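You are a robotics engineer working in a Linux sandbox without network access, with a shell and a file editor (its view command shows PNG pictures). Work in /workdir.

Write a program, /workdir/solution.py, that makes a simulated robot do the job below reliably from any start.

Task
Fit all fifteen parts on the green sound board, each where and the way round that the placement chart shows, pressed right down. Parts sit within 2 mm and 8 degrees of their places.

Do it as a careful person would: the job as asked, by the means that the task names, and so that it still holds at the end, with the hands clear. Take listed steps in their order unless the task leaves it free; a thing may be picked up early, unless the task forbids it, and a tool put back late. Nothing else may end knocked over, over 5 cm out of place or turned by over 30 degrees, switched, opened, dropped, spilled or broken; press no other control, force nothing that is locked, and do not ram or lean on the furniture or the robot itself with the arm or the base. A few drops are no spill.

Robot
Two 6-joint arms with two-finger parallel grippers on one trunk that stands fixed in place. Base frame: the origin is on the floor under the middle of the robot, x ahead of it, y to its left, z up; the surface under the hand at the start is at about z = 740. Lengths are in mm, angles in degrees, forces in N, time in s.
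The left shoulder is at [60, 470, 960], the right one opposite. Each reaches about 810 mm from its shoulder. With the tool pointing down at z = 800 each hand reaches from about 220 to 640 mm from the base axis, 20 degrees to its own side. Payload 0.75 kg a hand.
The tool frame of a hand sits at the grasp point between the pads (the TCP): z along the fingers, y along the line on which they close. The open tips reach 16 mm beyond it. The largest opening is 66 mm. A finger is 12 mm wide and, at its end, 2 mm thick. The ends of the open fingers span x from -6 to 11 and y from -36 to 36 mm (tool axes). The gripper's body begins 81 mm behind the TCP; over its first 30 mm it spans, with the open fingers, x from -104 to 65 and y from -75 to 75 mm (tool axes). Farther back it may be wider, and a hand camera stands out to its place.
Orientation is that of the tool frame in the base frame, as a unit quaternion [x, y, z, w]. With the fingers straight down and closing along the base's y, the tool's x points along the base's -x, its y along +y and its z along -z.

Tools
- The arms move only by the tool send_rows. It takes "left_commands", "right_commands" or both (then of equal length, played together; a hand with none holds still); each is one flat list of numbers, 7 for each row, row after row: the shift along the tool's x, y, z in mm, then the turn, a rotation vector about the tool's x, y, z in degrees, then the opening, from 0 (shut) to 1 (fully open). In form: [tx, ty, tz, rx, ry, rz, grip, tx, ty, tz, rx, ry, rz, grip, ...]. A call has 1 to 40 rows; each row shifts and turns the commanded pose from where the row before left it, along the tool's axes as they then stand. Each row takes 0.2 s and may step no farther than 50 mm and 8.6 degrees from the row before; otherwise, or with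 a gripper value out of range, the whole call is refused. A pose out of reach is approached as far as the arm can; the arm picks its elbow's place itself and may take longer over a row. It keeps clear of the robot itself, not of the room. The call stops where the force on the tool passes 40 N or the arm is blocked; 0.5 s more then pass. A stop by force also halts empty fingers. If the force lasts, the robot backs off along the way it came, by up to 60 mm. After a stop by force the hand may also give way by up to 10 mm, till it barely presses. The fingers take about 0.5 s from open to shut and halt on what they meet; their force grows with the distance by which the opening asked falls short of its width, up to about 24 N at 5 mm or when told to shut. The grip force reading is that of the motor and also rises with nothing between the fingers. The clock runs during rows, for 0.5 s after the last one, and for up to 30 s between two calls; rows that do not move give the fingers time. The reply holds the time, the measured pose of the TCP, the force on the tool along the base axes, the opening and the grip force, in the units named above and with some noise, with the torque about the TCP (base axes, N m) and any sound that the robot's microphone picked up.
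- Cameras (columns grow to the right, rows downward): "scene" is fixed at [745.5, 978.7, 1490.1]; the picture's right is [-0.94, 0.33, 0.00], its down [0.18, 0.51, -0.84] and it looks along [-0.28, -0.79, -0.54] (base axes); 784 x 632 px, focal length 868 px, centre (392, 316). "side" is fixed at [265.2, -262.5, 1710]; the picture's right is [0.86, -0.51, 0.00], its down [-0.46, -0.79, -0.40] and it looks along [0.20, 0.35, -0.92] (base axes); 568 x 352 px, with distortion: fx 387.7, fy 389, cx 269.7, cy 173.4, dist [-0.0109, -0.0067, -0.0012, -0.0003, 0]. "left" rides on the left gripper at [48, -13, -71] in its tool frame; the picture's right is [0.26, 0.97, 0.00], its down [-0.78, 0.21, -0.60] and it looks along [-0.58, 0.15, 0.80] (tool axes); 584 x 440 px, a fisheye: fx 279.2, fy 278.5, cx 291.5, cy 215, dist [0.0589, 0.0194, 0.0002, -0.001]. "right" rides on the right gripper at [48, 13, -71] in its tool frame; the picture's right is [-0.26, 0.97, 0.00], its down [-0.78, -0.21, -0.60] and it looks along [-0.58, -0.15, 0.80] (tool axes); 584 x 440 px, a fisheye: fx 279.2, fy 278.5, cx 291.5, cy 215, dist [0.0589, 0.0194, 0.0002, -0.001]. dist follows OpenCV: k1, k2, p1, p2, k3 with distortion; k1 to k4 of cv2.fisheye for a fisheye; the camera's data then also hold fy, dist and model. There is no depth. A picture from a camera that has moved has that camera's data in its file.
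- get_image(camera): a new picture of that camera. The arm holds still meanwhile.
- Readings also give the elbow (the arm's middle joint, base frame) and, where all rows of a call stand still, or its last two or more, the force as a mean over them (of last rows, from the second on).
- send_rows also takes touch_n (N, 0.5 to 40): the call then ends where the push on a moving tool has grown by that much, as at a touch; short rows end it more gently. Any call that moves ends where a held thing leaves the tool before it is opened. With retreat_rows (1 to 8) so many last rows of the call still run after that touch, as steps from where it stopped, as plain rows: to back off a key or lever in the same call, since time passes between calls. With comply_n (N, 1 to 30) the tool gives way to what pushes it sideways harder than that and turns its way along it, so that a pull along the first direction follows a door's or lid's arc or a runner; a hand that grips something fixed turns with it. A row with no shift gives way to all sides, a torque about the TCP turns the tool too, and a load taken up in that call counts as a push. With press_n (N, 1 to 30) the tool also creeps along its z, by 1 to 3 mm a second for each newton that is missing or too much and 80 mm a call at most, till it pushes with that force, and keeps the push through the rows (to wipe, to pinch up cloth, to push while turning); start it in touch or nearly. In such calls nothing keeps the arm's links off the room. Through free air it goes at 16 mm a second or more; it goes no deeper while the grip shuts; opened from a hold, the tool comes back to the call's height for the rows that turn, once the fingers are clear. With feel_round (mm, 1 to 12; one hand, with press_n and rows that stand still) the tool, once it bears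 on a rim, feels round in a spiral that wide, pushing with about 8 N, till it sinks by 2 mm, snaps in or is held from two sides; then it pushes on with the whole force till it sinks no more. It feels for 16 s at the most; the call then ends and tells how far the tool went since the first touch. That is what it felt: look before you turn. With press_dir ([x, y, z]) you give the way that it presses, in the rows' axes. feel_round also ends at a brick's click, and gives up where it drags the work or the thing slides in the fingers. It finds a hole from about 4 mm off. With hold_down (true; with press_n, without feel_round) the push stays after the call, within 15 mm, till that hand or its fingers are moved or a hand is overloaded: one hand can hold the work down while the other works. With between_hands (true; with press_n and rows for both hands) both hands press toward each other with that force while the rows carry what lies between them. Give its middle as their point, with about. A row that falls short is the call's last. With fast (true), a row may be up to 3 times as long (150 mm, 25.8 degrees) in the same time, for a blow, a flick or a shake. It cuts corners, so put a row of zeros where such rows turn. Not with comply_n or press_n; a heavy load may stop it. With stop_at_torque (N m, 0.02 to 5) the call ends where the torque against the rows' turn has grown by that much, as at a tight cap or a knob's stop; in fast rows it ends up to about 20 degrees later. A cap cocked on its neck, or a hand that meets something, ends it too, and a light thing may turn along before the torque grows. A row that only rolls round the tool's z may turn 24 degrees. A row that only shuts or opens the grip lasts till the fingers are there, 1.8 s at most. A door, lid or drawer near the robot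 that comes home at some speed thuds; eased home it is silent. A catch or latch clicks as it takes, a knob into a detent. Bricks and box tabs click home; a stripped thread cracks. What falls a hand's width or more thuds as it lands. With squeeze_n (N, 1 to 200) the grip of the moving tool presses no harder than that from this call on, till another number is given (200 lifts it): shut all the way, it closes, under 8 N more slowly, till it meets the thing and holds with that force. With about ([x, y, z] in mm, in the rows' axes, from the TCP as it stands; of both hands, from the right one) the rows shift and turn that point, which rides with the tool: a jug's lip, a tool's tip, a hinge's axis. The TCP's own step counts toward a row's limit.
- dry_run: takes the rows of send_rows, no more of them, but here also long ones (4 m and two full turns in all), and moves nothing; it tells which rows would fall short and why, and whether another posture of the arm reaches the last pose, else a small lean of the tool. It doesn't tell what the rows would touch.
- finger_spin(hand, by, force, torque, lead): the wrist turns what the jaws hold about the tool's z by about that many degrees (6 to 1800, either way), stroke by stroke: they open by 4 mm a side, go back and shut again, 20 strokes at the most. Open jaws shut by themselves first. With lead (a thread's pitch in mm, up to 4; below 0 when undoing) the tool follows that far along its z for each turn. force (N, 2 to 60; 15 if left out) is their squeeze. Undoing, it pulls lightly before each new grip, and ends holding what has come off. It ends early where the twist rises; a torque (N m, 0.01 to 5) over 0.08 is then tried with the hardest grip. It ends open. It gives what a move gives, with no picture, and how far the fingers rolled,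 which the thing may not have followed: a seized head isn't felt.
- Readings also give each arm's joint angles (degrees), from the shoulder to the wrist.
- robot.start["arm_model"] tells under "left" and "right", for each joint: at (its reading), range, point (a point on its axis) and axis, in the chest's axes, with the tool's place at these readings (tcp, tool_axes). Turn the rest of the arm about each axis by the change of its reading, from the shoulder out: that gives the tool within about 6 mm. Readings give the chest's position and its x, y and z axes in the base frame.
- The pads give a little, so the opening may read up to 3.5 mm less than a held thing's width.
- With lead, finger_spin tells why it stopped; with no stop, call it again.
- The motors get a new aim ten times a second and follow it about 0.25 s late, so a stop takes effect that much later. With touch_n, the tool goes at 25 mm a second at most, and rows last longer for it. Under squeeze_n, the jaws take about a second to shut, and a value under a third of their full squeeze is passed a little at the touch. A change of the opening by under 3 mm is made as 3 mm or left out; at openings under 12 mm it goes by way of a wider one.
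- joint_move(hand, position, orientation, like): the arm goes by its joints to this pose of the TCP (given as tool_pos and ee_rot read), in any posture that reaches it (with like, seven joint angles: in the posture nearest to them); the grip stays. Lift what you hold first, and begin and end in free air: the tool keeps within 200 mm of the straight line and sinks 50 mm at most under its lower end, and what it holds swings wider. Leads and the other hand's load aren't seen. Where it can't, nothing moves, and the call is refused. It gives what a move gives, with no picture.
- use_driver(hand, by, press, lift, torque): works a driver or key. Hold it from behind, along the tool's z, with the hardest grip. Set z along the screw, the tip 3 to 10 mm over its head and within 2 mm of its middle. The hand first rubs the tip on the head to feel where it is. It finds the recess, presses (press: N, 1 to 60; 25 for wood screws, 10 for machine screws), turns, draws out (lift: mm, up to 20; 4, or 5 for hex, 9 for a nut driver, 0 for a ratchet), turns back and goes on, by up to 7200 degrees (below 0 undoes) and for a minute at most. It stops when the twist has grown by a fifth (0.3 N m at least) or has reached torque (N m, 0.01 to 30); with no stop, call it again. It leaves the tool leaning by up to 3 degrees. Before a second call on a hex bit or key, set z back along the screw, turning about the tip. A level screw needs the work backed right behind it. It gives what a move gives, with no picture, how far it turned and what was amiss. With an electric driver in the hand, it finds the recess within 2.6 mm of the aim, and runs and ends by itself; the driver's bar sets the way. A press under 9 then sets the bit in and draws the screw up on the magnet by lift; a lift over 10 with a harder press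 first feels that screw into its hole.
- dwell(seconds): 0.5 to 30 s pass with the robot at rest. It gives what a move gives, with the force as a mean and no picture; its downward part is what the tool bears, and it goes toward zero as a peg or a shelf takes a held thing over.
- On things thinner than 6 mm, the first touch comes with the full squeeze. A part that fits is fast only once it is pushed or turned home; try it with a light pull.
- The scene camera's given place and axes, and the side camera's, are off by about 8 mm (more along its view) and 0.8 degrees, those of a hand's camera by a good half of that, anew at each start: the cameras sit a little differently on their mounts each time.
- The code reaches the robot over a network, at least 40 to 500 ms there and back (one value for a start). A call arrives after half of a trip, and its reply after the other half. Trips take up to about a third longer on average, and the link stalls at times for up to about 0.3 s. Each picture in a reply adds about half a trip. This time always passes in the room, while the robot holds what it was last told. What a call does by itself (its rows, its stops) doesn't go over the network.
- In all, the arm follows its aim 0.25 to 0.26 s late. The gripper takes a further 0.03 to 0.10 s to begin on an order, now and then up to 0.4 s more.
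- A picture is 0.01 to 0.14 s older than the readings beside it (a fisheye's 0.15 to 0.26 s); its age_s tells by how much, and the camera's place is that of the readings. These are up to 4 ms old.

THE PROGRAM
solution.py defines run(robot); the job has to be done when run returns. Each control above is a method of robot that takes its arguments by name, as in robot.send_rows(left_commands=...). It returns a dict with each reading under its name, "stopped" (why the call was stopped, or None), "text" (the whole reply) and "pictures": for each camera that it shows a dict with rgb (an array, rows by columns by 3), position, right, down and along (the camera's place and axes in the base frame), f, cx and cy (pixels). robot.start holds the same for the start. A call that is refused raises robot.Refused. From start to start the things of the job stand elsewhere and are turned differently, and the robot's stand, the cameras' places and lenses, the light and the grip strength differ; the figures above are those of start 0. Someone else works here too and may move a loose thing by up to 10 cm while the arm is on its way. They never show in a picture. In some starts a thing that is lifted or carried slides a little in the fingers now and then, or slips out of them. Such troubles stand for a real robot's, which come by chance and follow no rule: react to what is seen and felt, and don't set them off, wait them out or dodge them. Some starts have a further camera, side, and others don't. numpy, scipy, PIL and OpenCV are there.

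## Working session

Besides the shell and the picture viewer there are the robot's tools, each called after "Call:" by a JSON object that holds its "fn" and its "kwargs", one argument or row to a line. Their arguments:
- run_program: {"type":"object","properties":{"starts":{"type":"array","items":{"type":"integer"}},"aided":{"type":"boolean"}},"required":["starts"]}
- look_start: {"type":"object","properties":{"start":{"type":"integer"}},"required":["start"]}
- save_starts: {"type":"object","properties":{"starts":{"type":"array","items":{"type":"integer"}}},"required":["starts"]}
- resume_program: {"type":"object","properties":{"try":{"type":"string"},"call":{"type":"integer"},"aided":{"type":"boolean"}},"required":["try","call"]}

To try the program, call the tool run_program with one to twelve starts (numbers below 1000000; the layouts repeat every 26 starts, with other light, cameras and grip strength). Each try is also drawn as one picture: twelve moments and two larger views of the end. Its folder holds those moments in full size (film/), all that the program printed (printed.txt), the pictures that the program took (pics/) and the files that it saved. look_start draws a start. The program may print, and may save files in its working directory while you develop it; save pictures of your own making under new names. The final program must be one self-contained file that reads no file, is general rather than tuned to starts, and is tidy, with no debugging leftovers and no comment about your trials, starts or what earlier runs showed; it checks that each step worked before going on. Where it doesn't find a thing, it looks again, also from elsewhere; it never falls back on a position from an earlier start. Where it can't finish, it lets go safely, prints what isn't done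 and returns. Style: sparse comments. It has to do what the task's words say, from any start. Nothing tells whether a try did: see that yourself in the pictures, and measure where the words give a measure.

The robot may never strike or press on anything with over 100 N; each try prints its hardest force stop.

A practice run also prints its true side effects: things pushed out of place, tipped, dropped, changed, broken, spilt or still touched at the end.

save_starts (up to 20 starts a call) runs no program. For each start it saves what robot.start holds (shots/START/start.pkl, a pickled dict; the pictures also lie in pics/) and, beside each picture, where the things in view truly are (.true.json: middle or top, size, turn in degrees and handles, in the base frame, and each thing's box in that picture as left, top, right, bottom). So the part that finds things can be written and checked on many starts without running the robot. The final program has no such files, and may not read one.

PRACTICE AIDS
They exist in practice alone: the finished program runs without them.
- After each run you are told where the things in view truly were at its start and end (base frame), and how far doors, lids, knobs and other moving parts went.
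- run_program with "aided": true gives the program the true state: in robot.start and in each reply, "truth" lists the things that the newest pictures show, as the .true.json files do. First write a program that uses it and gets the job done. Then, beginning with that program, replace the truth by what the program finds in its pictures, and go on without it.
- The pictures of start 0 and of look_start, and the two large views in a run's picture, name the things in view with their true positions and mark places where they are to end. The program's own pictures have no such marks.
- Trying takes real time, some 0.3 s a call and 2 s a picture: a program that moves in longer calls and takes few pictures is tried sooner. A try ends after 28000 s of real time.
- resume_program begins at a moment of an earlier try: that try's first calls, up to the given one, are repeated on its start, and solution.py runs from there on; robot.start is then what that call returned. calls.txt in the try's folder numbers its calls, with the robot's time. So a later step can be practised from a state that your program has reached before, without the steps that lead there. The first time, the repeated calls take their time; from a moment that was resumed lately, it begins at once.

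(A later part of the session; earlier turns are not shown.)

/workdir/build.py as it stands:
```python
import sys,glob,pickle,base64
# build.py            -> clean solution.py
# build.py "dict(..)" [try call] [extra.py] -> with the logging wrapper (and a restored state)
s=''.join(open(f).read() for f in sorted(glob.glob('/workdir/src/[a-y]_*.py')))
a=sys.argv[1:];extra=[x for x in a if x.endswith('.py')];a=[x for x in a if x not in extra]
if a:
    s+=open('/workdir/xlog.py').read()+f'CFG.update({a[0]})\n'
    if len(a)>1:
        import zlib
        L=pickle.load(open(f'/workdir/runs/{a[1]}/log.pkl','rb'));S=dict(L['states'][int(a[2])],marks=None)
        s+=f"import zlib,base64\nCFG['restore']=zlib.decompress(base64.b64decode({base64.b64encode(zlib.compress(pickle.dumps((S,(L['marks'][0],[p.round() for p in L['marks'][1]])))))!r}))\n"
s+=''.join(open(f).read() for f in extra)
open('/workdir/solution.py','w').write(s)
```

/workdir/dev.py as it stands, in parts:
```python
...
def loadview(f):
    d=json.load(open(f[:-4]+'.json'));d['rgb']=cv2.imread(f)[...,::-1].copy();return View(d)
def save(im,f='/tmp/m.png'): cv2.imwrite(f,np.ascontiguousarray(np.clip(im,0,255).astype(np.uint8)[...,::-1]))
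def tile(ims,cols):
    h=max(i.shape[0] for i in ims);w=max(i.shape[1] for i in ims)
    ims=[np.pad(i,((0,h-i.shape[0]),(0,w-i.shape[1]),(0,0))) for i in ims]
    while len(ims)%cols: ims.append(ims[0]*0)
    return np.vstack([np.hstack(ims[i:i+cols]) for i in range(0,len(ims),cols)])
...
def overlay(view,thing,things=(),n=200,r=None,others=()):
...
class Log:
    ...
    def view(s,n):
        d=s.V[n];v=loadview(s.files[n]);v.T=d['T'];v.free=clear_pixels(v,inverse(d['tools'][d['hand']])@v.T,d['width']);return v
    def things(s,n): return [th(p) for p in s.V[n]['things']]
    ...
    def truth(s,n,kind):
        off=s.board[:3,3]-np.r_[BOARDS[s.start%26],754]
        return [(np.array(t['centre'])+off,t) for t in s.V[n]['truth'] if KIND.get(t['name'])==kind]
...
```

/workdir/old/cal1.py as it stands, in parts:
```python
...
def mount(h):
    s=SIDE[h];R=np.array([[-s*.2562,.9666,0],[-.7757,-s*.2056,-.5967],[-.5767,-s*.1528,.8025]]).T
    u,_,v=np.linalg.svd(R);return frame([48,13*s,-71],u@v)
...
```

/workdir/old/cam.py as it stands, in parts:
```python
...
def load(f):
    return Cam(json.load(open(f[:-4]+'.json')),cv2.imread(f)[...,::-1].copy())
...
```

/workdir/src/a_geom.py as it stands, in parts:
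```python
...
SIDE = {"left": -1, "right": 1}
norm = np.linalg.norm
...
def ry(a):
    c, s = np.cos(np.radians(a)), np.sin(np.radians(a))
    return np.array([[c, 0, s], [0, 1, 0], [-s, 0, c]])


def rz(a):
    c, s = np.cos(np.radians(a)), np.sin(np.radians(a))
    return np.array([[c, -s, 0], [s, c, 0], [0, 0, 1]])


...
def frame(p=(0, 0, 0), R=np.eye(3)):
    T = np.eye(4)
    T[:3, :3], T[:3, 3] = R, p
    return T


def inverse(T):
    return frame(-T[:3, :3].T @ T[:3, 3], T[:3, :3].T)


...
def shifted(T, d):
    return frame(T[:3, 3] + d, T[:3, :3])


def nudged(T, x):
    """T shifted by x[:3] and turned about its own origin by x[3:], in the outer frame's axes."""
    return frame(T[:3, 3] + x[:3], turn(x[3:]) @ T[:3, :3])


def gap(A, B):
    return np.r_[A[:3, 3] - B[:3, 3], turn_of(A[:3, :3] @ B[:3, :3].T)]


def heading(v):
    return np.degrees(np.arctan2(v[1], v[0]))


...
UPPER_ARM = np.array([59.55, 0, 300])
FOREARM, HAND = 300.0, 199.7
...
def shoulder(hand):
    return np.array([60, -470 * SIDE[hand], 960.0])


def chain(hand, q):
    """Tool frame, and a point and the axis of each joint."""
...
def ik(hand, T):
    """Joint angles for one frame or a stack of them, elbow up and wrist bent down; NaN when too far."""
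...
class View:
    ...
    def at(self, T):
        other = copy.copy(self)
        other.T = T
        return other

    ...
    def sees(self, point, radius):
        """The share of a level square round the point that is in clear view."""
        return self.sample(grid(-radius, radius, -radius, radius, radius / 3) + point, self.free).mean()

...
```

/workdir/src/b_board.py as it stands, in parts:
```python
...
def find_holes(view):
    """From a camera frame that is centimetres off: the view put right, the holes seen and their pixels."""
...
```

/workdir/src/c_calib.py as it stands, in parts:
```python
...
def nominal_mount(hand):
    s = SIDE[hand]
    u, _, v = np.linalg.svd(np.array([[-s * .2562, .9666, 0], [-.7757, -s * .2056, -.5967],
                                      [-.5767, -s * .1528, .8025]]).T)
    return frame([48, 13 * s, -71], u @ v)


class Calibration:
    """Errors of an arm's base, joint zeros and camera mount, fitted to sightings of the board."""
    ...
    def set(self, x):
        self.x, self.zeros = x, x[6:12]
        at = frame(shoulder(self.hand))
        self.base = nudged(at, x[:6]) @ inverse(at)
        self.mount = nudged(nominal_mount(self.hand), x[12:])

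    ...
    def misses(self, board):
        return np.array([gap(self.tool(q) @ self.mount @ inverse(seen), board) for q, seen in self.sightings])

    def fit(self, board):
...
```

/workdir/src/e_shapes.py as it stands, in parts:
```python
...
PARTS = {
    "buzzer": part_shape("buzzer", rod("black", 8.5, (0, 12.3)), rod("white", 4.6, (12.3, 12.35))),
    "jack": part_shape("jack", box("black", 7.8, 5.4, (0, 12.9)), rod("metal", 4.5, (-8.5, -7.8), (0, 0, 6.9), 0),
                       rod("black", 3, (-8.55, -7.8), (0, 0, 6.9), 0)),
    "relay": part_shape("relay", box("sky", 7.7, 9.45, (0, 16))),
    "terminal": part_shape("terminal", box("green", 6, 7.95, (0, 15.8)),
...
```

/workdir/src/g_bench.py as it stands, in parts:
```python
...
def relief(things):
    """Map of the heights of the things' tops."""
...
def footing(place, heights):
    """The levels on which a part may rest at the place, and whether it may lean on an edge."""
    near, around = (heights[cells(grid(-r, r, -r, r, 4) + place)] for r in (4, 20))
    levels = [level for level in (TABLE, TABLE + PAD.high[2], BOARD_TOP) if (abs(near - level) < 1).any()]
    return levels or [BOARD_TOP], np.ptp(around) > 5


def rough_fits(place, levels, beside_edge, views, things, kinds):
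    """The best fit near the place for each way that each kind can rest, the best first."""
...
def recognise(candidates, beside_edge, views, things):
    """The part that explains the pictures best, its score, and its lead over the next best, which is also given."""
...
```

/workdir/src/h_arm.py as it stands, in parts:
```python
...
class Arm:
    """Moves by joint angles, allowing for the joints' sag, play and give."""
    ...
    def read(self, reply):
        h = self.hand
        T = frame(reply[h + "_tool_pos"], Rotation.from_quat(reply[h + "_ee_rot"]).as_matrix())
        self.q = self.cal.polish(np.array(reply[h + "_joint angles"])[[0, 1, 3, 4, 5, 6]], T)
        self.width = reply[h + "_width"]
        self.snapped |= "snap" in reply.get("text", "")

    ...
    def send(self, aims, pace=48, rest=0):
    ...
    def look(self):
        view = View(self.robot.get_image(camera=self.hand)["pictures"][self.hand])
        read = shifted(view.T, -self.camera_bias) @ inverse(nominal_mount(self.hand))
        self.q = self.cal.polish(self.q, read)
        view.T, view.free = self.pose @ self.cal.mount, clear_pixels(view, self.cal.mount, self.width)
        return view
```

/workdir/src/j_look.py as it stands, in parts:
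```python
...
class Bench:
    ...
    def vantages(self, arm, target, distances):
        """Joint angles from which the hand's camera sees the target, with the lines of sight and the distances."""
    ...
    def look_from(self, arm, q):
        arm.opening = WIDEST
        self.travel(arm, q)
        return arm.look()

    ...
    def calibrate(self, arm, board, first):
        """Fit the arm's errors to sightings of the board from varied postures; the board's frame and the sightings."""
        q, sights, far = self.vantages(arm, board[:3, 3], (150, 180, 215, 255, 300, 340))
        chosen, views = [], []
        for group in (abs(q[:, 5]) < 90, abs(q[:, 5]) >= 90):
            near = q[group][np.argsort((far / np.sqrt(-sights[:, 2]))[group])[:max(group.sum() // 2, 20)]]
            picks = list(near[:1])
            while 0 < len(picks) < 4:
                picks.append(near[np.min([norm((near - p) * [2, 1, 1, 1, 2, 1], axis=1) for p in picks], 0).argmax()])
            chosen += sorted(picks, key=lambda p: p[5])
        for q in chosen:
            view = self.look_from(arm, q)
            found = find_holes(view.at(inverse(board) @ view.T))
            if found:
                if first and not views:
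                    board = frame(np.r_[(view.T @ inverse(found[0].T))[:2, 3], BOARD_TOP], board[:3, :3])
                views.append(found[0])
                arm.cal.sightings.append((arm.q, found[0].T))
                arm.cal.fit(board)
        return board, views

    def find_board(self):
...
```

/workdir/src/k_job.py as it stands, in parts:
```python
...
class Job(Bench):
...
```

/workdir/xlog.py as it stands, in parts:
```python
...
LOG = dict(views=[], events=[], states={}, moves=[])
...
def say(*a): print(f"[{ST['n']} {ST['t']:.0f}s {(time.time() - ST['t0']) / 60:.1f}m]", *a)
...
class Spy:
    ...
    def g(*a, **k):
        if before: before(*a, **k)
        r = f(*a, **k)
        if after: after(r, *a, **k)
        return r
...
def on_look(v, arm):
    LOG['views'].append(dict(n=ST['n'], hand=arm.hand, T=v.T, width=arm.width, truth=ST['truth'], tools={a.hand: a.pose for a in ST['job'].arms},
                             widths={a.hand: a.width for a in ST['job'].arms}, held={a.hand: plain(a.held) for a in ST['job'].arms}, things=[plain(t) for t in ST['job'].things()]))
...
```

View /tmp/m.png

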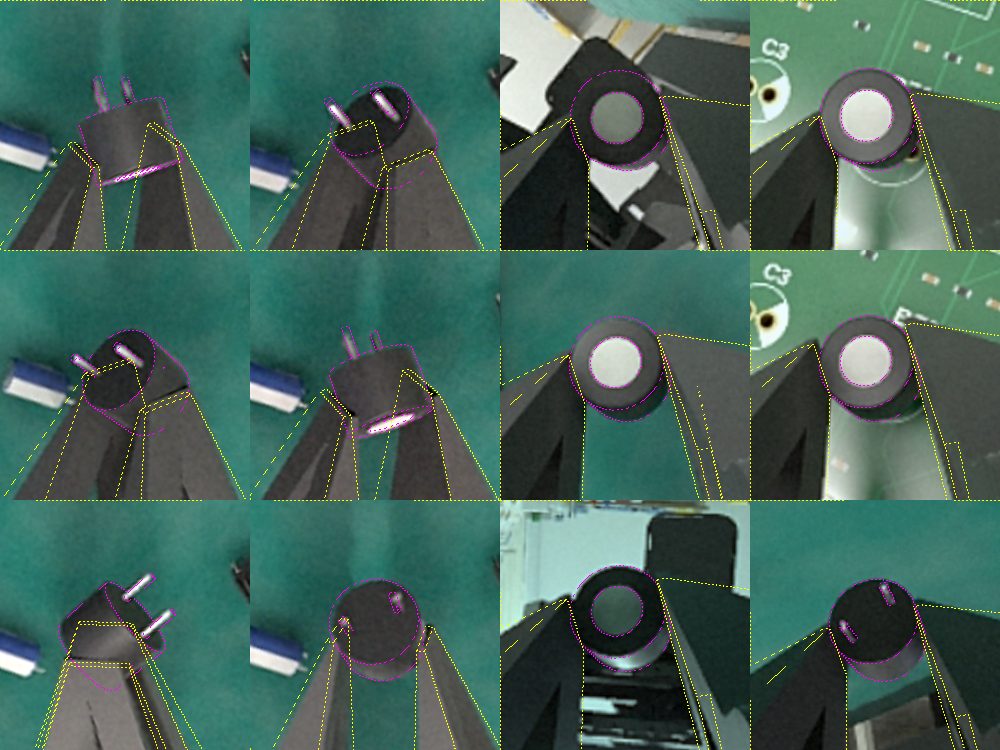

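```bash
cd /workdir && export OMP_NUM_THREADS=1 && cat > /tmp/a.py <<'E'
exec(open('/workdir/dev.py').read())
G=Log('024_start2');ns=[n for n in G.V if n<=153][-3:];vs=[G.view(n) for n in ns];things=G.things(ns[0]);place=[e for e in G.E if e['what']=='inspect' and e['n']==153][0]['place']
lv,edge=footing(place,relief(things[:3]));f=rough_fits(place,lv,edge,vs,things,list(PARTS));b,*r=recognise([f[0][1]],edge,vs,things)
print(b.centre,G.truth(ns[0],'voice module')[0][0],b.T[:3,2],[(t.centre,heading(t.T[:3,0])) for t in things[1:3]])
ims=[overlay(v,b,n=250,r=24) for v in vs]+[cv2.resize(vs[0].rgb,(332,250))[:,41:291]]
H=Log('024_start22')
ims+=[cv2.resize(H.view(n).rgb,(250,188),interpolation=cv2.INTER_AREA) for n in H.V if 22<n<=40]
save(tile(ims,4))
B=G.board
for h in SIDE:
    for n,d in list(G.V.items())[:16]:
        if d['hand']==h:
            v=G.view(n);g=find_holes(v.at(inverse(B)@v.T));q=ik(h,d['tools'][h]);print(h,n,q.round(),g and len(g[1]),round(norm(v.T[:3,3]-B[:3,3])),json.load(open(G.files[n][:-4]+'.json')).get('age_s'))
E
python /tmp/a.py
```

```text
[ 647.5  -199.47  761.72] [ 647.39 -198.65  762.  ] [-0.01  0.    1.  ] [(array([529.99, 189.64, 746.  ]), np.float64(0.04416032000880222)), (array([ 581.96, -175.26,  746.  ]), np.float64(0.3086501567276396))]
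left 4 [  54.   26.  115. -129.   27.  -35.] 30 257 0.232
left 6 [ 41.  61.  31.   3.  80. -36.] 24 194 0.237
left 8 [ 58.  42.  72. -35.  54.  73.] 27 219 0.243
left 10 [ 32.  26. 101.  69.  24.  90.] 30 263 0.221
left 13 [  48.   37.   87.  -39.   21. -133.] 28 194 0.221
left 15 [  49.   60.   36.  -20.   73. -127.] 23 185 0.245
left 18 [ 39.  44.  68.  13.  42. 149.] 27 184 0.215
left 20 [ 40.  54.  31.   3.  77. 160.] 30 259 0.229
right 23 [  54.   27.  112. -127.   26.  -38.] 27 249 0.186
right 25 [nan nan nan nan nan nan] 27 179 0.19
right 27 [50. 28. 93. -9. 25. 11.] 28 246 0.179
right 29 [ 36.  28. 109. 120.  20.  44.] 28 237 0.198
right 32 [  51.   68.   19.  -15.   73. -142.] 23 190 0.201
right 34 [  53.   43.   78.  -37.   21. -130.] 20 184 0.201
right 37 [ 42.  43.  77.  25.  20. 142.] 24 181 0.196
right 39 [nan nan nan nan nan nan] 26 223 0.189
```

View /tmp/m.png

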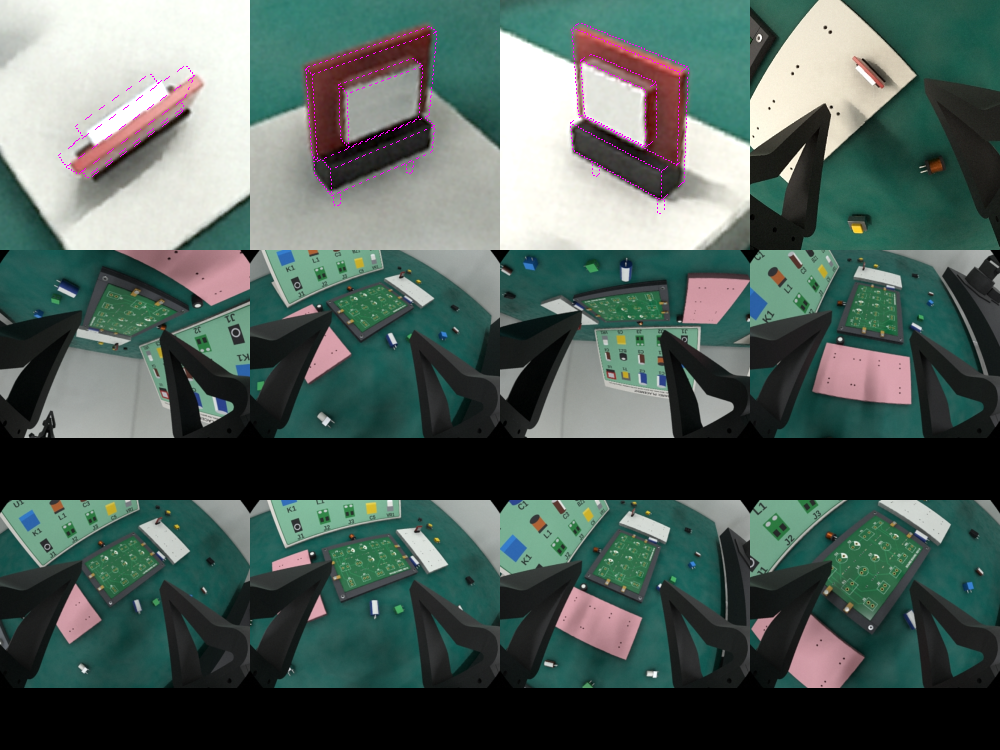

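```bash
cd /workdir && export OMP_NUM_THREADS=1 && cat > t_cal.py <<'E'
exec(open('/workdir/dev.py').read())
def sightings(run,B=None):
    G=Log(run);out={h:[] for h in SIDE};B=G.board if B is None else B;st=pickle.load(open(f'/workdir/shots/{G.start}/start.pkl','rb'))
    class R: start=st
    bias={h:Arm(R,h).camera_bias for h in SIDE}
    for n,d in G.V.items():
        h=d['hand'];v=G.view(n)
        if v.sees(B[:3,3],60)<.5 or norm(v.T[:3,3]-B[:3,3])>330: continue
        g=find_holes(v.at(inverse(B)@v.T))
        if not g or len(g[1])<14: continue
        read=shifted(loadview(G.files[n]).T,-bias[h])@inverse(nominal_mount(h));q=ik(h,read)
        if not np.isnan(q).any(): out[h].append((n,q,g[0].T,len(g[1])))
    return B,out
if __name__=='__main__':
    D={2:sightings('024_start2'),22:sightings('024_start22',frame([521,-210,754]))}
    pickle.dump(D,open('/tmp/sight.pkl','wb'))
    for s,(B,out) in D.items():
        for h in SIDE:
            if len(out[h])<6: continue
            C=Calibration(h);C.sightings=[(q,T) for n,q,T,k in out[h]];C.fit(B);print(s,h,len(out[h]),len(C.sightings),C.x.round(1))
            C.sightings=[(q,T) for n,q,T,k in out[h]]
            if h=='right' and s==2:
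                for (n,q,T,k),m in zip(out[h],C.misses(B)): print('  ',n,k,q.round(),m)
            else: print('  rms',np.sqrt((C.misses(B)**2).mean(0)))
E
python t_cal.py
```

```text
2 left 9 9 [ 9.4 14.9  2.4  0.3  0.1 -1.   0.  -0.2  0.2 -4.   0.8  1.2 -0.2  1.3 -2.4 -0.4  0.3 -0. ]
  rms [0.3  0.31 0.14 0.04 0.08 0.12]
2 right 15 10 [-8.2 21.4  1.6 -0.3 -0.1  0.9  0.   0.3  0.2 -2.8 -5.2  2.3  1.5  1.  -3.1  0.2 -0.2  0. ]
   23 27 [  54.   27.  112. -127.   26.  -38.] [-2.67  0.26 -1.83 -0.05  0.49  0.37]
   25 27 [45. 63. 27. -0. 80.  0.] [ 0.13  2.83 -0.1   0.15 -0.06 -0.14]
   27 28 [47. 26. 95. -2. 28.  3.] [-0.09 -0.09  0.04 -0.02 -0.19 -0.06]
   29 28 [ 32.  28. 110. 120.  27.  43.] [ 0.91  0.01 -0.23 -0.01  0.05 -0.13]
   32 23 [  49.   60.   33.  -12.   70. -144.] [0.03 0.29 0.02 0.07 0.09 0.03]
   34 20 [  50.   41.   82.  -34.   23. -133.] [-0.14  0.14  0.8   0.11 -0.08  0.09]
   37 24 [ 39.  41.  80.  34.  25. 132.] [-0.53  0.18 -0.14 -0.03  0.05  0.04]
   39 26 [ 42.  59.  29.   6.  73. 161.] [ 0.63  1.99 -0.17  0.29  0.39 -0.12]
   45 20 [ 22.  32.  80.  30.  38. 137.] [ 0.17  0.45 -0.76 -0.06  0.15  0.07]
   51 28 [ 32.  45.  55.  38.  43. 131.] [ 0.53  1.69  0.35  0.54  0.08 -0.07]
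   173 18 [  42.   46.   80.  -15.   23. -158.] [ 0.1  -0.37  0.1  -0.11 -0.1  -0.03]
   213 19 [  43.   46.   79.  -17.   24. -156.] [-0.17 -0.14  0.09 -0.05 -0.1  -0.  ]
   254 18 [  43.   47.   78.  -16.   26. -157.] [-0.17 -0.33  0.01 -0.06 -0.05  0.02]
   292 16 [ 36.  26. 115. 110.  57.  60.] [-0.1  -0.13  0.05  0.19  0.18 -0.03]
   297 19 [  42.   45.   86.  -39.   12. -135.] [ 1.11 -0.16  0.91  0.07 -0.53 -0.15]
22 right 24 21 [-15.1   8.9   0.7  -0.1  -0.2   0.5   0.    0.5  -0.5  -1.3  -3.4   2.8   2.9   0.6  -4.6  -0.2  -0.4   0. ]
  rms [1.03 0.55 0.39 0.07 0.08 0.07]
```

```bash
cd /workdir && export OMP_NUM_THREADS=1 && cat > /tmp/a.py <<'E'
exec(open('/workdir/dev.py').read())
G=Log('024_start2');M={m[0]:m for m in G.L['moves']};st=pickle.load(open(f'/workdir/shots/2/start.pkl','rb'))
class R: start=st
bias={h:Arm(R,h).camera_bias for h in SIDE}
out=[]
for n,d in list(G.V.items())[:40]:
    h=d['hand'];read=shifted(loadview(G.files[n]).T,-bias[h])@inverse(nominal_mount(h))
    out.append(f"{n}:{norm(read[:3,3]-M[n-1][3]):.1f}")
print(' '.join(out))
print(open(G.dir+'/calls.txt').read().split('\n')[20:30])
D=pickle.load(open('/tmp/sight.pkl','rb'));B,out=D[22]
C=Calibration('right');C.sightings=[(q,T) for n,q,T,k in out['right']];C.fit(B);C.sightings=[(q,T) for n,q,T,k in out['right']];m=C.misses(B)
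for i in range(8): print(out['right'][i][1].round(),m[i::8].round(1).tolist())
E
python /tmp/a.py
```

```text
4:0.9 6:0.2 8:0.3 10:0.9 13:0.8 15:0.6 18:0.5 20:0.6 23:0.6 25:0.2 27:0.3 29:0.6 32:0.4 34:0.7 37:0.5 39:0.6 41:0.5 43:0.7 45:0.5 47:0.5 49:0.8 51:0.6 54:0.9 56:0.3 59:0.3 61:0.2 63:0.6 65:0.6 67:0.9 69:0.5 71:0.2 73:0.4 75:0.4 78:0.5 80:0.5 82:0.5 84:0.8 86:0.4 88:0.6 90:0.4
['21 73.1 s send_rows', '22 80.3 s send_rows', '23 80.6 s get_image', '24 88.6 s send_rows', '25 88.9 s get_image', '26 92.7 s send_rows', '27 92.9 s get_image', '28 100.0 s send_rows', '29 100.3 s get_image', '30 110.0 s send_rows']
[ 12.  20. 113.  41.  34. -80.] [[-0.2, 0.0, 0.3, 0.1, -0.1, 0.0], [-0.4, 0.2, 0.4, 0.0, -0.0, 0.0], [-0.3, 0.1, 0.0, 0.0, -0.0, 0.1]]
[ 34.  60.  35. -14. 101. -42.] [[0.4, 0.3, -0.5, 0.0, -0.1, -0.0], [1.2, 0.5, 0.2, -0.1, -0.0, 0.1], [0.4, 0.4, 0.1, -0.1, -0.0, 0.1]]
[  35.   14.  132. -132.   21.  -33.] [[-0.3, 0.2, 0.3, -0.0, 0.1, -0.0], [-0.4, 0.3, 0.1, 0.1, 0.2, 0.0], [-0.2, 0.2, -0.2, 0.1, 0.1, -0.0]]
[ 18.  22. 116.  73.  18.  86.] [[0.7, 0.2, 0.5, 0.1, -0.2, 0.0], [-0.1, -0.3, -0.6, -0.1, -0.0, -0.0], [0.3, 0.0, -0.3, 0.0, -0.1, -0.0]]
[  27.   34.   74.   -2.   62. -168.] [[-0.3, -0.4, -0.6, 0.0, 0.1, -0.0], [-0.4, -0.5, -0.3, -0.1, 0.0, -0.1], [-0.6, -0.9, -0.1, -0.1, 0.0, -0.1]]
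[  32.    7.  121.  -43.   17. -125.] [[0.6, -0.7, 0.4, -0.1, 0.1, -0.1], [-0.5, -0.2, -0.2, 0.0, 0.1, -0.0], [-0.5, 0.1, -0.4, 0.0, 0.1, -0.1]]
[18. 37. 78. 22. 61. 98.] [[-0.1, -0.1, -0.5, -0.1, -0.0, 0.0], [0.4, 0.3, 0.6, 0.0, -0.1, 0.0], [0.2, 0.4, 0.6, 0.1, -0.1, 0.1]]
[ 29.  64.  24.  -3. 101. 163.] [[2.6, 1.2, -0.4, 0.0, 0.1, -0.1], [2.7, 1.3, -0.2, -0.1, -0.1, -0.1], [2.7, 1.1, -0.2, -0.0, -0.0, -0.1]]
```

```bash
cd /workdir && export OMP_NUM_THREADS=1 && cat > t_cal2.py <<'E'
exec(open('/workdir/dev.py').read())
D=pickle.load(open('/tmp/sight.pkl','rb'));sets={}
for s,(B,out) in D.items():
    for h in SIDE:
        if len(out[h])>6: sets[f'n{s}{h[0]}']=(h,B,[(q,T) for n,q,T,k in out[h] if n!=292])
for s in (4,9,13,22,2):
    L=pickle.load(open(f'/workdir/runs/020_start{s}/log.pkl','rb'))
    for h in SIDE: sets[f'o{s}{h[0]}']=(h,L['board'],L['cal'][h][1])
sets['m2r']=('right',None,None);del sets['m2r']
def tool(h,q,x,e):
    s=SIDE[h];q=q+x[6:12];T,P,A=chain(h,q)
    coms=[(P[1]+P[2])/2,(P[2]+P[3])/2,P[3]+T[:3,2]*80];m=[.8,.7,.7]
    tq=np.array([sum(mm*np.cross(c-P[j],-Z)@A[j] for c,mm in list(zip(coms,m))[k:]) for j,k in ((1,0),(2,1),(3,2),(4,2))])
    q=q+np.r_[0,tq*e[3:7]/[700,300,50,50],0]
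    R1=rz(s*q[0]);R2=R1@ry(q[1]);R3=R1@ry(q[1]+q[2]);R5=R3@rz(s*q[3])@ry(q[4])
    p=shoulder(h)+R2@(UPPER_ARM+[0,0,e[0]])+R3[:,2]*(300+e[1])+R5[:,2]*(HAND+e[2])
    at=frame(shoulder(h));return nudged(at,x[:6])@inverse(at)@frame(p,R5@rz(s*q[5]))
def fit(h,B,S,es,SP=Calibration.SPREAD):
    es=np.array(es)+1e-4
    def miss(p): return np.array([gap(tool(h,q,p[:18],p[18:])@nudged(nominal_mount(h),p[12:18])@inverse(T),B) for q,T in S])
    r=least_squares(lambda p:np.r_[(miss(p)/np.repeat([.4,.08],3)).ravel(),p/np.r_[SP,es]],np.zeros(25),x_scale=np.r_[SP,es],method='lm',xtol=1e-3,ftol=1e-4)
    return r.cost,r.x,miss(r.x)
for name,(h,B,S) in sets.items():
    if name[0]=='o' and name not in('o2r','o22r','o9l','o9r'): continue
    o=[fit(h,B,S,es) for es in ([0]*7,[3,3,0,0,0,0,0],[0,0,0,1,1,1,1],[3,3,0,1,1,1,1])]
    print(name,len(S),'minq3',round(min(q[2] for q,T in S)),[round(c) for c,_,_ in o],'len',o[1][1][18:20].round(1),'grav',o[2][1][21:].round(1),'zeros',o[0][1][7:12].round(1),'max',[abs(m[:,:3]).max().round(1).item() for _,_,m in o])
E
python t_cal2.py
```

```text
n2l 9 minq3 23 [25, 25, 25, 24] len [-0.4 -0.1] grav [ 0.  -0.2  0.  -0. ] zeros [-0.2  0.2 -4.1  0.9  1.2] max [0.6, 0.6, 0.6, 0.5]
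n2r 14 minq3 27 [161, 159, 120, 116] len [-0.9 -0.2] grav [-0.2  0.1  0.6 -0.3] zeros [ 0.9 -0.3 -2.9 -5.1  2.3] max [2.0, 1.9, 1.1, 1.2]
n22r 24 minq3 24 [114, 97, 53, 51] len [-2.  -0.1] grav [-0.2 -0.9 -0.6 -0.4] zeros [ 0.6 -0.6 -1.3 -3.4  2.8] max [1.6, 1.3, 0.9, 0.9]
o9l 8 minq3 29 [29, 29, 25, 25] len [0.  0.1] grav [-0.1  0.3  0.1 -0.3] zeros [-0.2 -0.5  3.3 -2.5 -4.4] max [0.8, 0.8, 0.8, 0.9]
o9r 8 minq3 24 [8, 7, 8, 7] len [-1.9 -1.6] grav [-0.1 -0.1 -0.  -0.1] zeros [ 0.1 -0.5  0.5 -0.3 -1.3] max [0.2, 0.2, 0.2, 0.2]
o22r 8 minq3 72 [18, 18, 13, 12] len [0.3 0.7] grav [-0.3 -0.2 -0.2 -0.3] zeros [ 0.3  0.  -1.4 -3.4  3. ] max [0.5, 0.5, 0.4, 0.4]
o2r 5 minq3 35 [24, 24, 19, 18] len [-1.  -0.8] grav [-0.3 -0.   0.6 -0.5] zeros [ 1.  -1.4 -2.5 -4.9  2.7] max [0.6, 0.6, 0.5, 0.4]
```

```bash
cd /workdir && python - <<'E'
p='src/j_look.py';s=open(p).read()
old=s[s.index('        q, sights, far = self.vantages(arm, board[:3, 3], (150'):s.index('            view = self.look_from(arm, q)\n            found')]
new='''        q, sights, far = self.vantages(arm, board[:3, 3], np.arange(140, 340, 20))
        q = q[np.argsort(far / -sights[:, 2])]
        chosen, views = [], []
        for group in (q[abs(q[:, 5]) < 90], q[abs(q[:, 5]) >= 90]):
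            near = group[:max(len(group) // 3, 12)]
            picks = list(near[:1])
            while 0 < len(picks) < 4:
                picks.append(near[np.min([norm((near - p) * [2, 1, 1, 1, 2, 1], axis=1) for p in picks], 0).argmax()])
            chosen += sorted(picks, key=lambda p: p[5])
        for number, q in enumerate(chosen + list(q[1:25:4])):
            if number >= len(chosen) and len(arm.cal.sightings) >= 7:
                break
'''
s=s.replace(old,new);open(p,'w').write(s)
p='xlog.py';s=open(p).read()
s=s.replace("hand=arm.hand, T=v.T,","hand=arm.hand, T=v.T, q=arm.q.copy(),");open(p,'w').write(s)
E
cat > x5.py <<'E'
def work(s):
    s.find_board(); rng = np.random.default_rng(1); LOG['sight'] = {h: [] for h in SIDE}; B = s.board
    for arm in s.arms:
        q, sights, far = s.vantages(arm, B[:3, 3], np.arange(130, 270, 20)); q = q[far / -sights[:, 2] < max(290, np.percentile(far / -sights[:, 2], 30))]
        picks = [q[0]]
        while len(picks) < 22: picks.append(q[np.min([norm((q - p) * [2, 2, 1, 1, 2, .6], axis=1) for p in picks], 0).argmax()])
        while picks:
            k = picks.pop(int(np.argmin([abs(p - arm.q).max() for p in picks])))
            v = s.look_from(arm, k); got = []
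            for r in range(2):
                g = find_holes(v.at(inverse(B) @ v.T))
                if g: got.append((arm.q.copy(), g[0].T, len(g[1]), arm.slack.copy()))
                if not r: arm.send([], rest=1); v = arm.look()
            if len(got) == 2: LOG['sight'][arm.hand].append(got)
        say(arm.hand, len(LOG['sight'][arm.hand]))
Job.work = work
E
python build.py "dict()" x5.py
```

```text
(no output)
```

Call:
{"fn": "run_program", "kwargs": {
  "starts": [2,22,9,6],
  "aided": true
}}

```text
start 2: the program ran to its end; ended at 442 s after 223 calls; force stops 0; side effects: none; picture: runs/025_start2/film.png
truly, at the start (base frame, mm): buzzer middle [429.0, -76.0, 748.0], turned 91.0 degrees; power jack middle [321.0, -40.0, 745.0], turned -138.0 degrees; relay middle [383.0, 216.0, 748.0], turned -83.0 degrees; terminal block middle [617.0, 286.0, 746.0], turned -168.0 degrees; terminal block middle [567.0, 314.0, 746.0], turned 68.0 degrees; film capacitor middle [340.0, -1.0, 744.0], turned 81.0 degrees; choke coil middle [621.0, -319.0, 747.0], turned 157.0 degrees; volume control middle [519.0, 256.0, 747.0], turned 25.0 degrees; audio transformer middle [499.0, -336.0, 749.0], turned 144.0 degrees; small capacitor middle [580.0, 108.0, 746.0], turned -179.0 degrees; small capacitor middle [639.0, 66.0, 746.0], turned 62.0 degrees; voice module middle [639.0, -218.0, 762.0], turned -90.0 degrees; large capacitor middle [436.0, 306.0, 749.0], turned -62.0 degrees; large capacitor middle [302.0, -204.0, 749.0], turned -30.0 degrees; amplifier module middle [424.0, -154.0, 747.0], turned 31.0 degrees; pink parts tray middle [522.0, 170.0, 746.0], turned -90.0 degrees
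truly, at the end (base frame, mm): buzzer middle [429.0, -76.0, 748.0], turned 91.0 degrees; power jack middle [321.0, -40.0, 745.0], turned -138.0 degrees; relay middle [383.0, 216.0, 748.0], turned -83.0 degrees; terminal block middle [617.0, 286.0, 746.0], turned -168.0 degrees; terminal block middle [567.0, 314.0, 746.0], turned 68.0 degrees; film capacitor middle [340.0, -1.0, 744.0], turned 81.0 degrees; choke coil middle [621.0, -319.0, 747.0], turned 157.0 degrees; volume control middle [519.0, 256.0, 747.0], turned 25.0 degrees; audio transformer middle [499.0, -336.0, 749.0], turned 144.0 degrees; small capacitor middle [580.0, 108.0, 746.0], turned -179.0 degrees; small capacitor middle [639.0, 66.0, 746.0], turned 62.0 degrees; voice module middle [639.0, -218.0, 762.0], turned -90.0 degrees; large capacitor middle [436.0, 306.0, 749.0], turned -62.0 degrees; large capacitor middle [302.0, -204.0, 749.0], turned -30.0 degrees; amplifier module middle [424.0, -154.0, 747.0], turned 31.0 degrees; clear key middle [456.0, 450.0, 755.0], turned -16.0 degrees
[20 65s 1.7m] cal left 8 8 [524.8 -11.5] [0.58, 0.34, 0.35, 0.06, 0.2, 0.14]
[42 146s 3.7m] cal right 9 7 [524.8 -11.5] [0.75, 1.12, 0.61, 0.18, 0.14, 0.18]
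[131 286s 9.2m] left 22
[220 432s 14.6m] right 21
Not fitted: U1 (amplifier), C1 (large cap), C2 (large cap), T1 (transformer), U2 (voice module), K1 (relay), L1 (choke), C3 (small cap), BZ1 (buzzer), C4 (small cap), J1 (jack), J2 (terminal), J3 (terminal), C5 (film cap), VR1 (volume)
[223 442s 14.8m] end; seated 0

start 22: the program ran to its end; ended at 467 s after 223 calls; force stops 0; side effects: none; picture: runs/025_start22/film.png
truly, at the start (base frame, mm): buzzer middle [585.0, -89.0, 749.0], turned 162.0 degrees; power jack middle [666.0, -527.0, 745.0], turned 144.0 degrees; relay middle [320.0, -315.0, 748.0], turned 46.0 degrees; terminal block middle [481.0, 102.0, 746.0], turned 157.0 degrees; terminal block middle [381.0, -224.0, 746.0], turned 175.0 degrees; film capacitor middle [539.0, -514.0, 744.0], turned 80.0 degrees; choke coil middle [613.0, -209.0, 747.0], turned -170.0 degrees; volume control middle [362.0, 30.0, 747.0], turned 105.0 degrees; audio transformer middle [616.0, -541.0, 749.0], turned 139.0 degrees; small capacitor middle [571.0, 98.0, 746.0], turned -162.0 degrees; small capacitor middle [296.0, -391.0, 746.0], turned -179.0 degrees; voice module middle [588.0, -435.0, 762.0], turned -90.0 degrees; large capacitor middle [476.0, -336.0, 749.0], turned -174.0 degrees; large capacitor middle [402.0, -172.0, 749.0], turned 158.0 degrees; amplifier module middle [347.0, -523.0, 747.0], turned 83.0 degrees; minus key middle [456.0, 200.0, 755.0], turned -109.0 degrees
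truly, at the end (base frame, mm): buzzer middle [585.0, -89.0, 749.0], turned 162.0 degrees; power jack middle [666.0, -527.0, 745.0], turned 144.0 degrees; relay middle [320.0, -315.0, 748.0], turned 46.0 degrees; terminal block middle [481.0, 102.0, 746.0], turned 157.0 degrees; terminal block middle [381.0, -224.0, 746.0], turned 175.0 degrees; film capacitor middle [539.0, -514.0, 744.0], turned 80.0 degrees; choke coil middle [613.0, -209.0, 747.0], turned -170.0 degrees; volume control middle [362.0, 30.0, 747.0], turned 105.0 degrees; audio transformer middle [616.0, -541.0, 749.0], turned 139.0 degrees; small capacitor middle [571.0, 98.0, 746.0], turned -162.0 degrees; small capacitor middle [296.0, -391.0, 746.0], turned -179.0 degrees; voice module middle [588.0, -435.0, 762.0], turned -90.0 degrees; large capacitor middle [476.0, -336.0, 749.0], turned -174.0 degrees; large capacitor middle [402.0, -172.0, 749.0], turned 158.0 degrees; amplifier module middle [347.0, -523.0, 747.0], turned 83.0 degrees; talking calculator middle [522.0, 400.0, 763.0], turned -90.0 degrees
[19 69s 1.7m] cal right 8 7 [ 519.  -228.4] [0.62, 0.34, 0.79, 0.08, 0.18, 0.04]
[43 154s 3.8m] cal left 7 7 [ 519.  -228.4] [0.3, 0.22, 0.26, 0.11, 0.12, 0.05]
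[131 285s 9.0m] left 22
[220 455s 14.9m] right 22
Not fitted: U1 (amplifier), C1 (large cap), C2 (large cap), T1 (transformer), U2 (voice module), K1 (relay), L1 (choke), C3 (small cap), BZ1 (buzzer), C4 (small cap), J1 (jack), J2 (terminal), J3 (terminal), C5 (film cap), VR1 (volume)
[223 467s 15.1m] end; seated 0

start 9: the program ran to its end; ended at 351 s after 219 calls; force stops 0; side effects: none; picture: runs/025_start9/film.png
truly, at the start (base frame, mm): buzzer middle [485.0, 136.0, 749.0], turned 47.0 degrees; power jack middle [727.0, -270.0, 745.0], turned 6.0 degrees; relay middle [377.0, 10.0, 748.0], turned 45.0 degrees; terminal block middle [537.0, 161.0, 746.0], turned 140.0 degrees; terminal block middle [451.0, -216.0, 746.0], turned 81.0 degrees; film capacitor middle [440.0, -26.0, 744.0], turned 100.0 degrees; choke coil middle [570.0, -444.0, 747.0], turned -26.0 degrees; volume control middle [578.0, 0.0, 748.0], turned 147.0 degrees; audio transformer middle [633.0, -423.0, 749.0], turned -97.0 degrees; small capacitor middle [587.0, -240.0, 746.0], turned 95.0 degrees; small capacitor middle [417.0, -344.0, 746.0], turned -62.0 degrees; voice module middle [638.0, -335.0, 762.0], turned -90.0 degrees; large capacitor middle [434.0, -166.0, 749.0], turned -9.0 degrees; large capacitor middle [695.0, -385.0, 749.0], turned -84.0 degrees; amplifier module middle [385.0, -66.0, 747.0], turned 30.0 degrees; pink parts tray middle [572.0, 70.0, 746.0], turned -90.0 degrees
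truly, at the end (base frame, mm): buzzer middle [485.0, 136.0, 749.0], turned 47.0 degrees; power jack middle [727.0, -270.0, 745.0], turned 6.0 degrees; relay middle [377.0, 10.0, 748.0], turned 45.0 degrees; terminal block middle [537.0, 161.0, 746.0], turned 140.0 degrees; terminal block middle [451.0, -216.0, 746.0], turned 81.0 degrees; film capacitor middle [440.0, -26.0, 744.0], turned 100.0 degrees; choke coil middle [570.0, -444.0, 747.0], turned -26.0 degrees; volume control middle [578.0, 0.0, 748.0], turned 147.0 degrees; audio transformer middle [633.0, -423.0, 749.0], turned -97.0 degrees; small capacitor middle [587.0, -240.0, 746.0], turned 95.0 degrees; small capacitor middle [417.0, -344.0, 746.0], turned -62.0 degrees; voice module middle [638.0, -335.0, 762.0], turned -90.0 degrees; large capacitor middle [434.0, -166.0, 749.0], turned -9.0 degrees; large capacitor middle [695.0, -385.0, 749.0], turned -84.0 degrees; amplifier module middle [385.0, -66.0, 747.0], turned 30.0 degrees; clear key middle [506.0, 350.0, 755.0], turned -16.0 degrees
[20 61s 1.5m] cal right 8 8 [ 570.6 -119. ] [0.36, 0.37, 0.16, 0.05, 0.08, 0.04]
[39 122s 3.0m] cal left 8 7 [ 570.6 -119. ] [0.63, 0.76, 0.43, 0.08, 0.13, 0.16]
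[128 223s 7.8m] left 22
[217 344s 12.9m] right 22
Not fitted: U1 (amplifier), C1 (large cap), C2 (large cap), T1 (transformer), U2 (voice module), K1 (relay), L1 (choke), C3 (small cap), BZ1 (buzzer), C4 (small cap), J1 (jack), J2 (terminal), J3 (terminal), C5 (film cap), VR1 (volume)
[219 351s 13.0m] end; seated 0

start 6: the program ran to its end; ended at 369 s after 219 calls; force stops 0; side effects: none; picture: runs/025_start6/film.png
truly, at the start (base frame, mm): buzzer middle [343.0, 9.0, 749.0], turned -16.0 degrees; power jack middle [335.0, -205.0, 745.0], turned 176.0 degrees; relay middle [384.0, -32.0, 748.0], turned 169.0 degrees; terminal block middle [627.0, -110.0, 746.0], turned 140.0 degrees; terminal block middle [329.0, -29.0, 746.0], turned 5.0 degrees; film capacitor middle [457.0, -421.0, 744.0], turned 144.0 degrees; choke coil middle [599.0, -417.0, 747.0], turned 23.0 degrees; volume control middle [617.0, -212.0, 747.0], turned -169.0 degrees; audio transformer middle [393.0, -251.0, 749.0], turned -103.0 degrees; small capacitor middle [435.0, -111.0, 746.0], turned -72.0 degrees; small capacitor middle [314.0, -164.0, 746.0], turned -3.0 degrees; voice module middle [588.0, -335.0, 762.0], turned -90.0 degrees; large capacitor middle [551.0, 181.0, 749.0], turned -123.0 degrees; large capacitor middle [551.0, -415.0, 749.0], turned -94.0 degrees; amplifier module middle [392.0, -155.0, 747.0], turned 24.0 degrees; white parts tray middle [522.0, -310.0, 746.0], turned -90.0 degrees
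truly, at the end (base frame, mm): buzzer middle [343.0, 9.0, 749.0], turned -16.0 degrees; power jack middle [335.0, -205.0, 745.0], turned 176.0 degrees; relay middle [384.0, -32.0, 748.0], turned 169.0 degrees; terminal block middle [627.0, -110.0, 746.0], turned 140.0 degrees; terminal block middle [329.0, -29.0, 746.0], turned 5.0 degrees; film capacitor middle [457.0, -421.0, 744.0], turned 144.0 degrees; choke coil middle [599.0, -417.0, 747.0], turned 23.0 degrees; volume control middle [617.0, -212.0, 747.0], turned -169.0 degrees; audio transformer middle [393.0, -251.0, 749.0], turned -103.0 degrees; small capacitor middle [435.0, -111.0, 746.0], turned -72.0 degrees; small capacitor middle [314.0, -164.0, 746.0], turned -3.0 degrees; voice module middle [588.0, -335.0, 762.0], turned -90.0 degrees; large capacitor middle [551.0, 181.0, 749.0], turned -123.0 degrees; large capacitor middle [551.0, -415.0, 749.0], turned -94.0 degrees; amplifier module middle [392.0, -155.0, 747.0], turned 24.0 degrees; clear key middle [456.0, 350.0, 755.0], turned -16.0 degrees
[19 64s 1.7m] cal right 8 8 [ 526.4 -126. ] [0.41, 0.21, 0.3, 0.12, 0.12, 0.11]
[38 125s 3.1m] cal left 7 7 [ 526.4 -126. ] [0.73, 0.91, 0.33, 0.07, 0.1, 0.03]
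[127 231s 7.9m] left 22
[216 359s 13.3m] right 22
Not fitted: U1 (amplifier), C1 (large cap), C2 (large cap), T1 (transformer), U2 (voice module), K1 (relay), L1 (choke), C3 (small cap), BZ1 (buzzer), C4 (small cap), J1 (jack), J2 (terminal), J3 (terminal), C5 (film cap), VR1 (volume)
[219 369s 13.5m] end; seated 0
```

```bash
cd /workdir && export OMP_NUM_THREADS=1 && cat > t_cal2.py <<'E'
exec(open('/workdir/dev.py').read())
sets={}
for s in (2,22,9,6):
    L=pickle.load(open(f'/workdir/runs/025_start{s}/log.pkl','rb'));B=list(L['states'].values())[0]['board']
    for h in SIDE: sets[f'{s}{h[0]}']=(h,B,L['sight'][h])
def torques(h,q):
    T,P,A=chain(h,q);coms=[(P[1]+P[2])/2,(P[2]+P[3])/2,P[3]+T[:3,2]*80+T[:3,0]*0];m=[.8,.7,.7]
    return np.array([0]+[sum(mm*np.cross(c-P[j],-Z)@A[j] for c,mm in list(zip(coms,m))[k:]) for j,k in ((1,0),(2,1),(3,2),(4,2))]+[np.cross(T[:3,0],-Z)@A[5]])/[1,700,300,50,50,1]
def feats(h,q,slack):
    t=torques(h,q)
    return dict(grav=t,sign=np.tanh(t*8),gain=np.radians(q),slack=np.sign(slack),sin=np.sin(np.radians(q)),cos=np.cos(np.radians(q)))
def fit(h,B,S,names,k=1,mount=.3):
    n=len(names);SP=np.r_[Calibration.SPREAD[:15],[mount]*3,np.ones(6*n)*.6];C=Calibration(h)
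    F=np.array([[feats(h,g[k][0],g[k][3])[a] for a in names] for g in S]).reshape(len(S),n,6)
    def miss(p):
        C.set(p[:18]);dq=(F*p[18:].reshape(n,6)).sum(1)
        return np.array([gap(C.tool(g[k][0]+d)@C.mount@inverse(g[k][1]),B) for g,d in zip(S,dq)])
    r=least_squares(lambda p:np.r_[(miss(p)/np.repeat([.3,.08],3)).ravel(),p/SP],np.zeros(len(SP)),x_scale=SP,method='lm',xtol=1e-3,ftol=1e-3)
    return r.cost,r.x,miss(r.x)
if __name__=='__main__':
  for name,(h,B,S) in sets.items():
    o={'first':fit(h,B,S,[],0)};o.update({'+'.join(a):fit(h,B,S,a) for a in ([],['grav'],['sign'],['gain'],['slack'],['sin','cos'])})
    print(name,{k:round(v[0]) for k,v in o.items()},'grav',o['grav'][1][18:].round(1),'gain',o['gain'][1][18:].round(1),flush=True)
E
time python t_cal2.py
```

```text
2l {'first': 55, '': 55, 'grav': 47, 'sign': 52, 'gain': 47, 'slack': 49, 'sin+cos': 35} grav [ 0.  -0.2  0.1 -0.2 -0.1 -0.6] gain [ 0.  -0.1  0.   0.   0.1  0. ]
2r {'first': 15846, '': 653, 'grav': 560, 'sign': 619, 'gain': 546, 'slack': 562, 'sin+cos': 424} grav [ 0.  -0.5 -1.1 -0.2 -0.2  0.4] gain [-0.1  0.4  0.7  0.   0.5  0. ]
22l {'first': 14, '': 18, 'grav': 17, 'sign': 18, 'gain': 17, 'slack': 17, 'sin+cos': 17} grav [ 0.   0.  -0.1 -0.1 -0.3  0. ] gain [-0.  -0.   0.   0.1  0.1  0.3]
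22r {'first': 87, '': 90, 'grav': 68, 'sign': 81, 'gain': 82, 'slack': 82, 'sin+cos': 62} grav [ 0.  -0.1 -0.5 -0.2 -0.2 -0.2] gain [ 0.1  0.1  0.2 -0.   0.1  0. ]
9l {'first': 49, '': 49, 'grav': 38, 'sign': 41, 'gain': 37, 'slack': 44, 'sin+cos': 27} grav [ 0.   0.  -0.1  0.1 -0.4  0.2] gain [ 0.1  0.   0.   0.   0.3 -0. ]
9r {'first': 29, '': 30, 'grav': 29, 'sign': 29, 'gain': 27, 'slack': 29, 'sin+cos': 27} grav [ 0.  -0.   0.1  0.  -0.   0. ] gain [-0. -0. -0. -0.  0.  0.]
6l {'first': 19, '': 20, 'grav': 18, 'sign': 19, 'gain': 18, 'slack': 18, 'sin+cos': 18} grav [ 0.   0.1  0.1 -0.2 -0.1 -0.1] gain [ 0.1  0.1  0.1 -0.   0.1 -0. ]
6r {'first': 72, '': 65, 'grav': 53, 'sign': 58, 'gain': 53, 'slack': 62, 'sin+cos': 43} grav [ 0.  -0.1 -0.3 -0.1 -0.1  0. ] gain [ 0.1  0.1  0.1 -0.   0.2  0. ]
real	1m6.326s
user	1m5.829s
sys	0m0.315s
```

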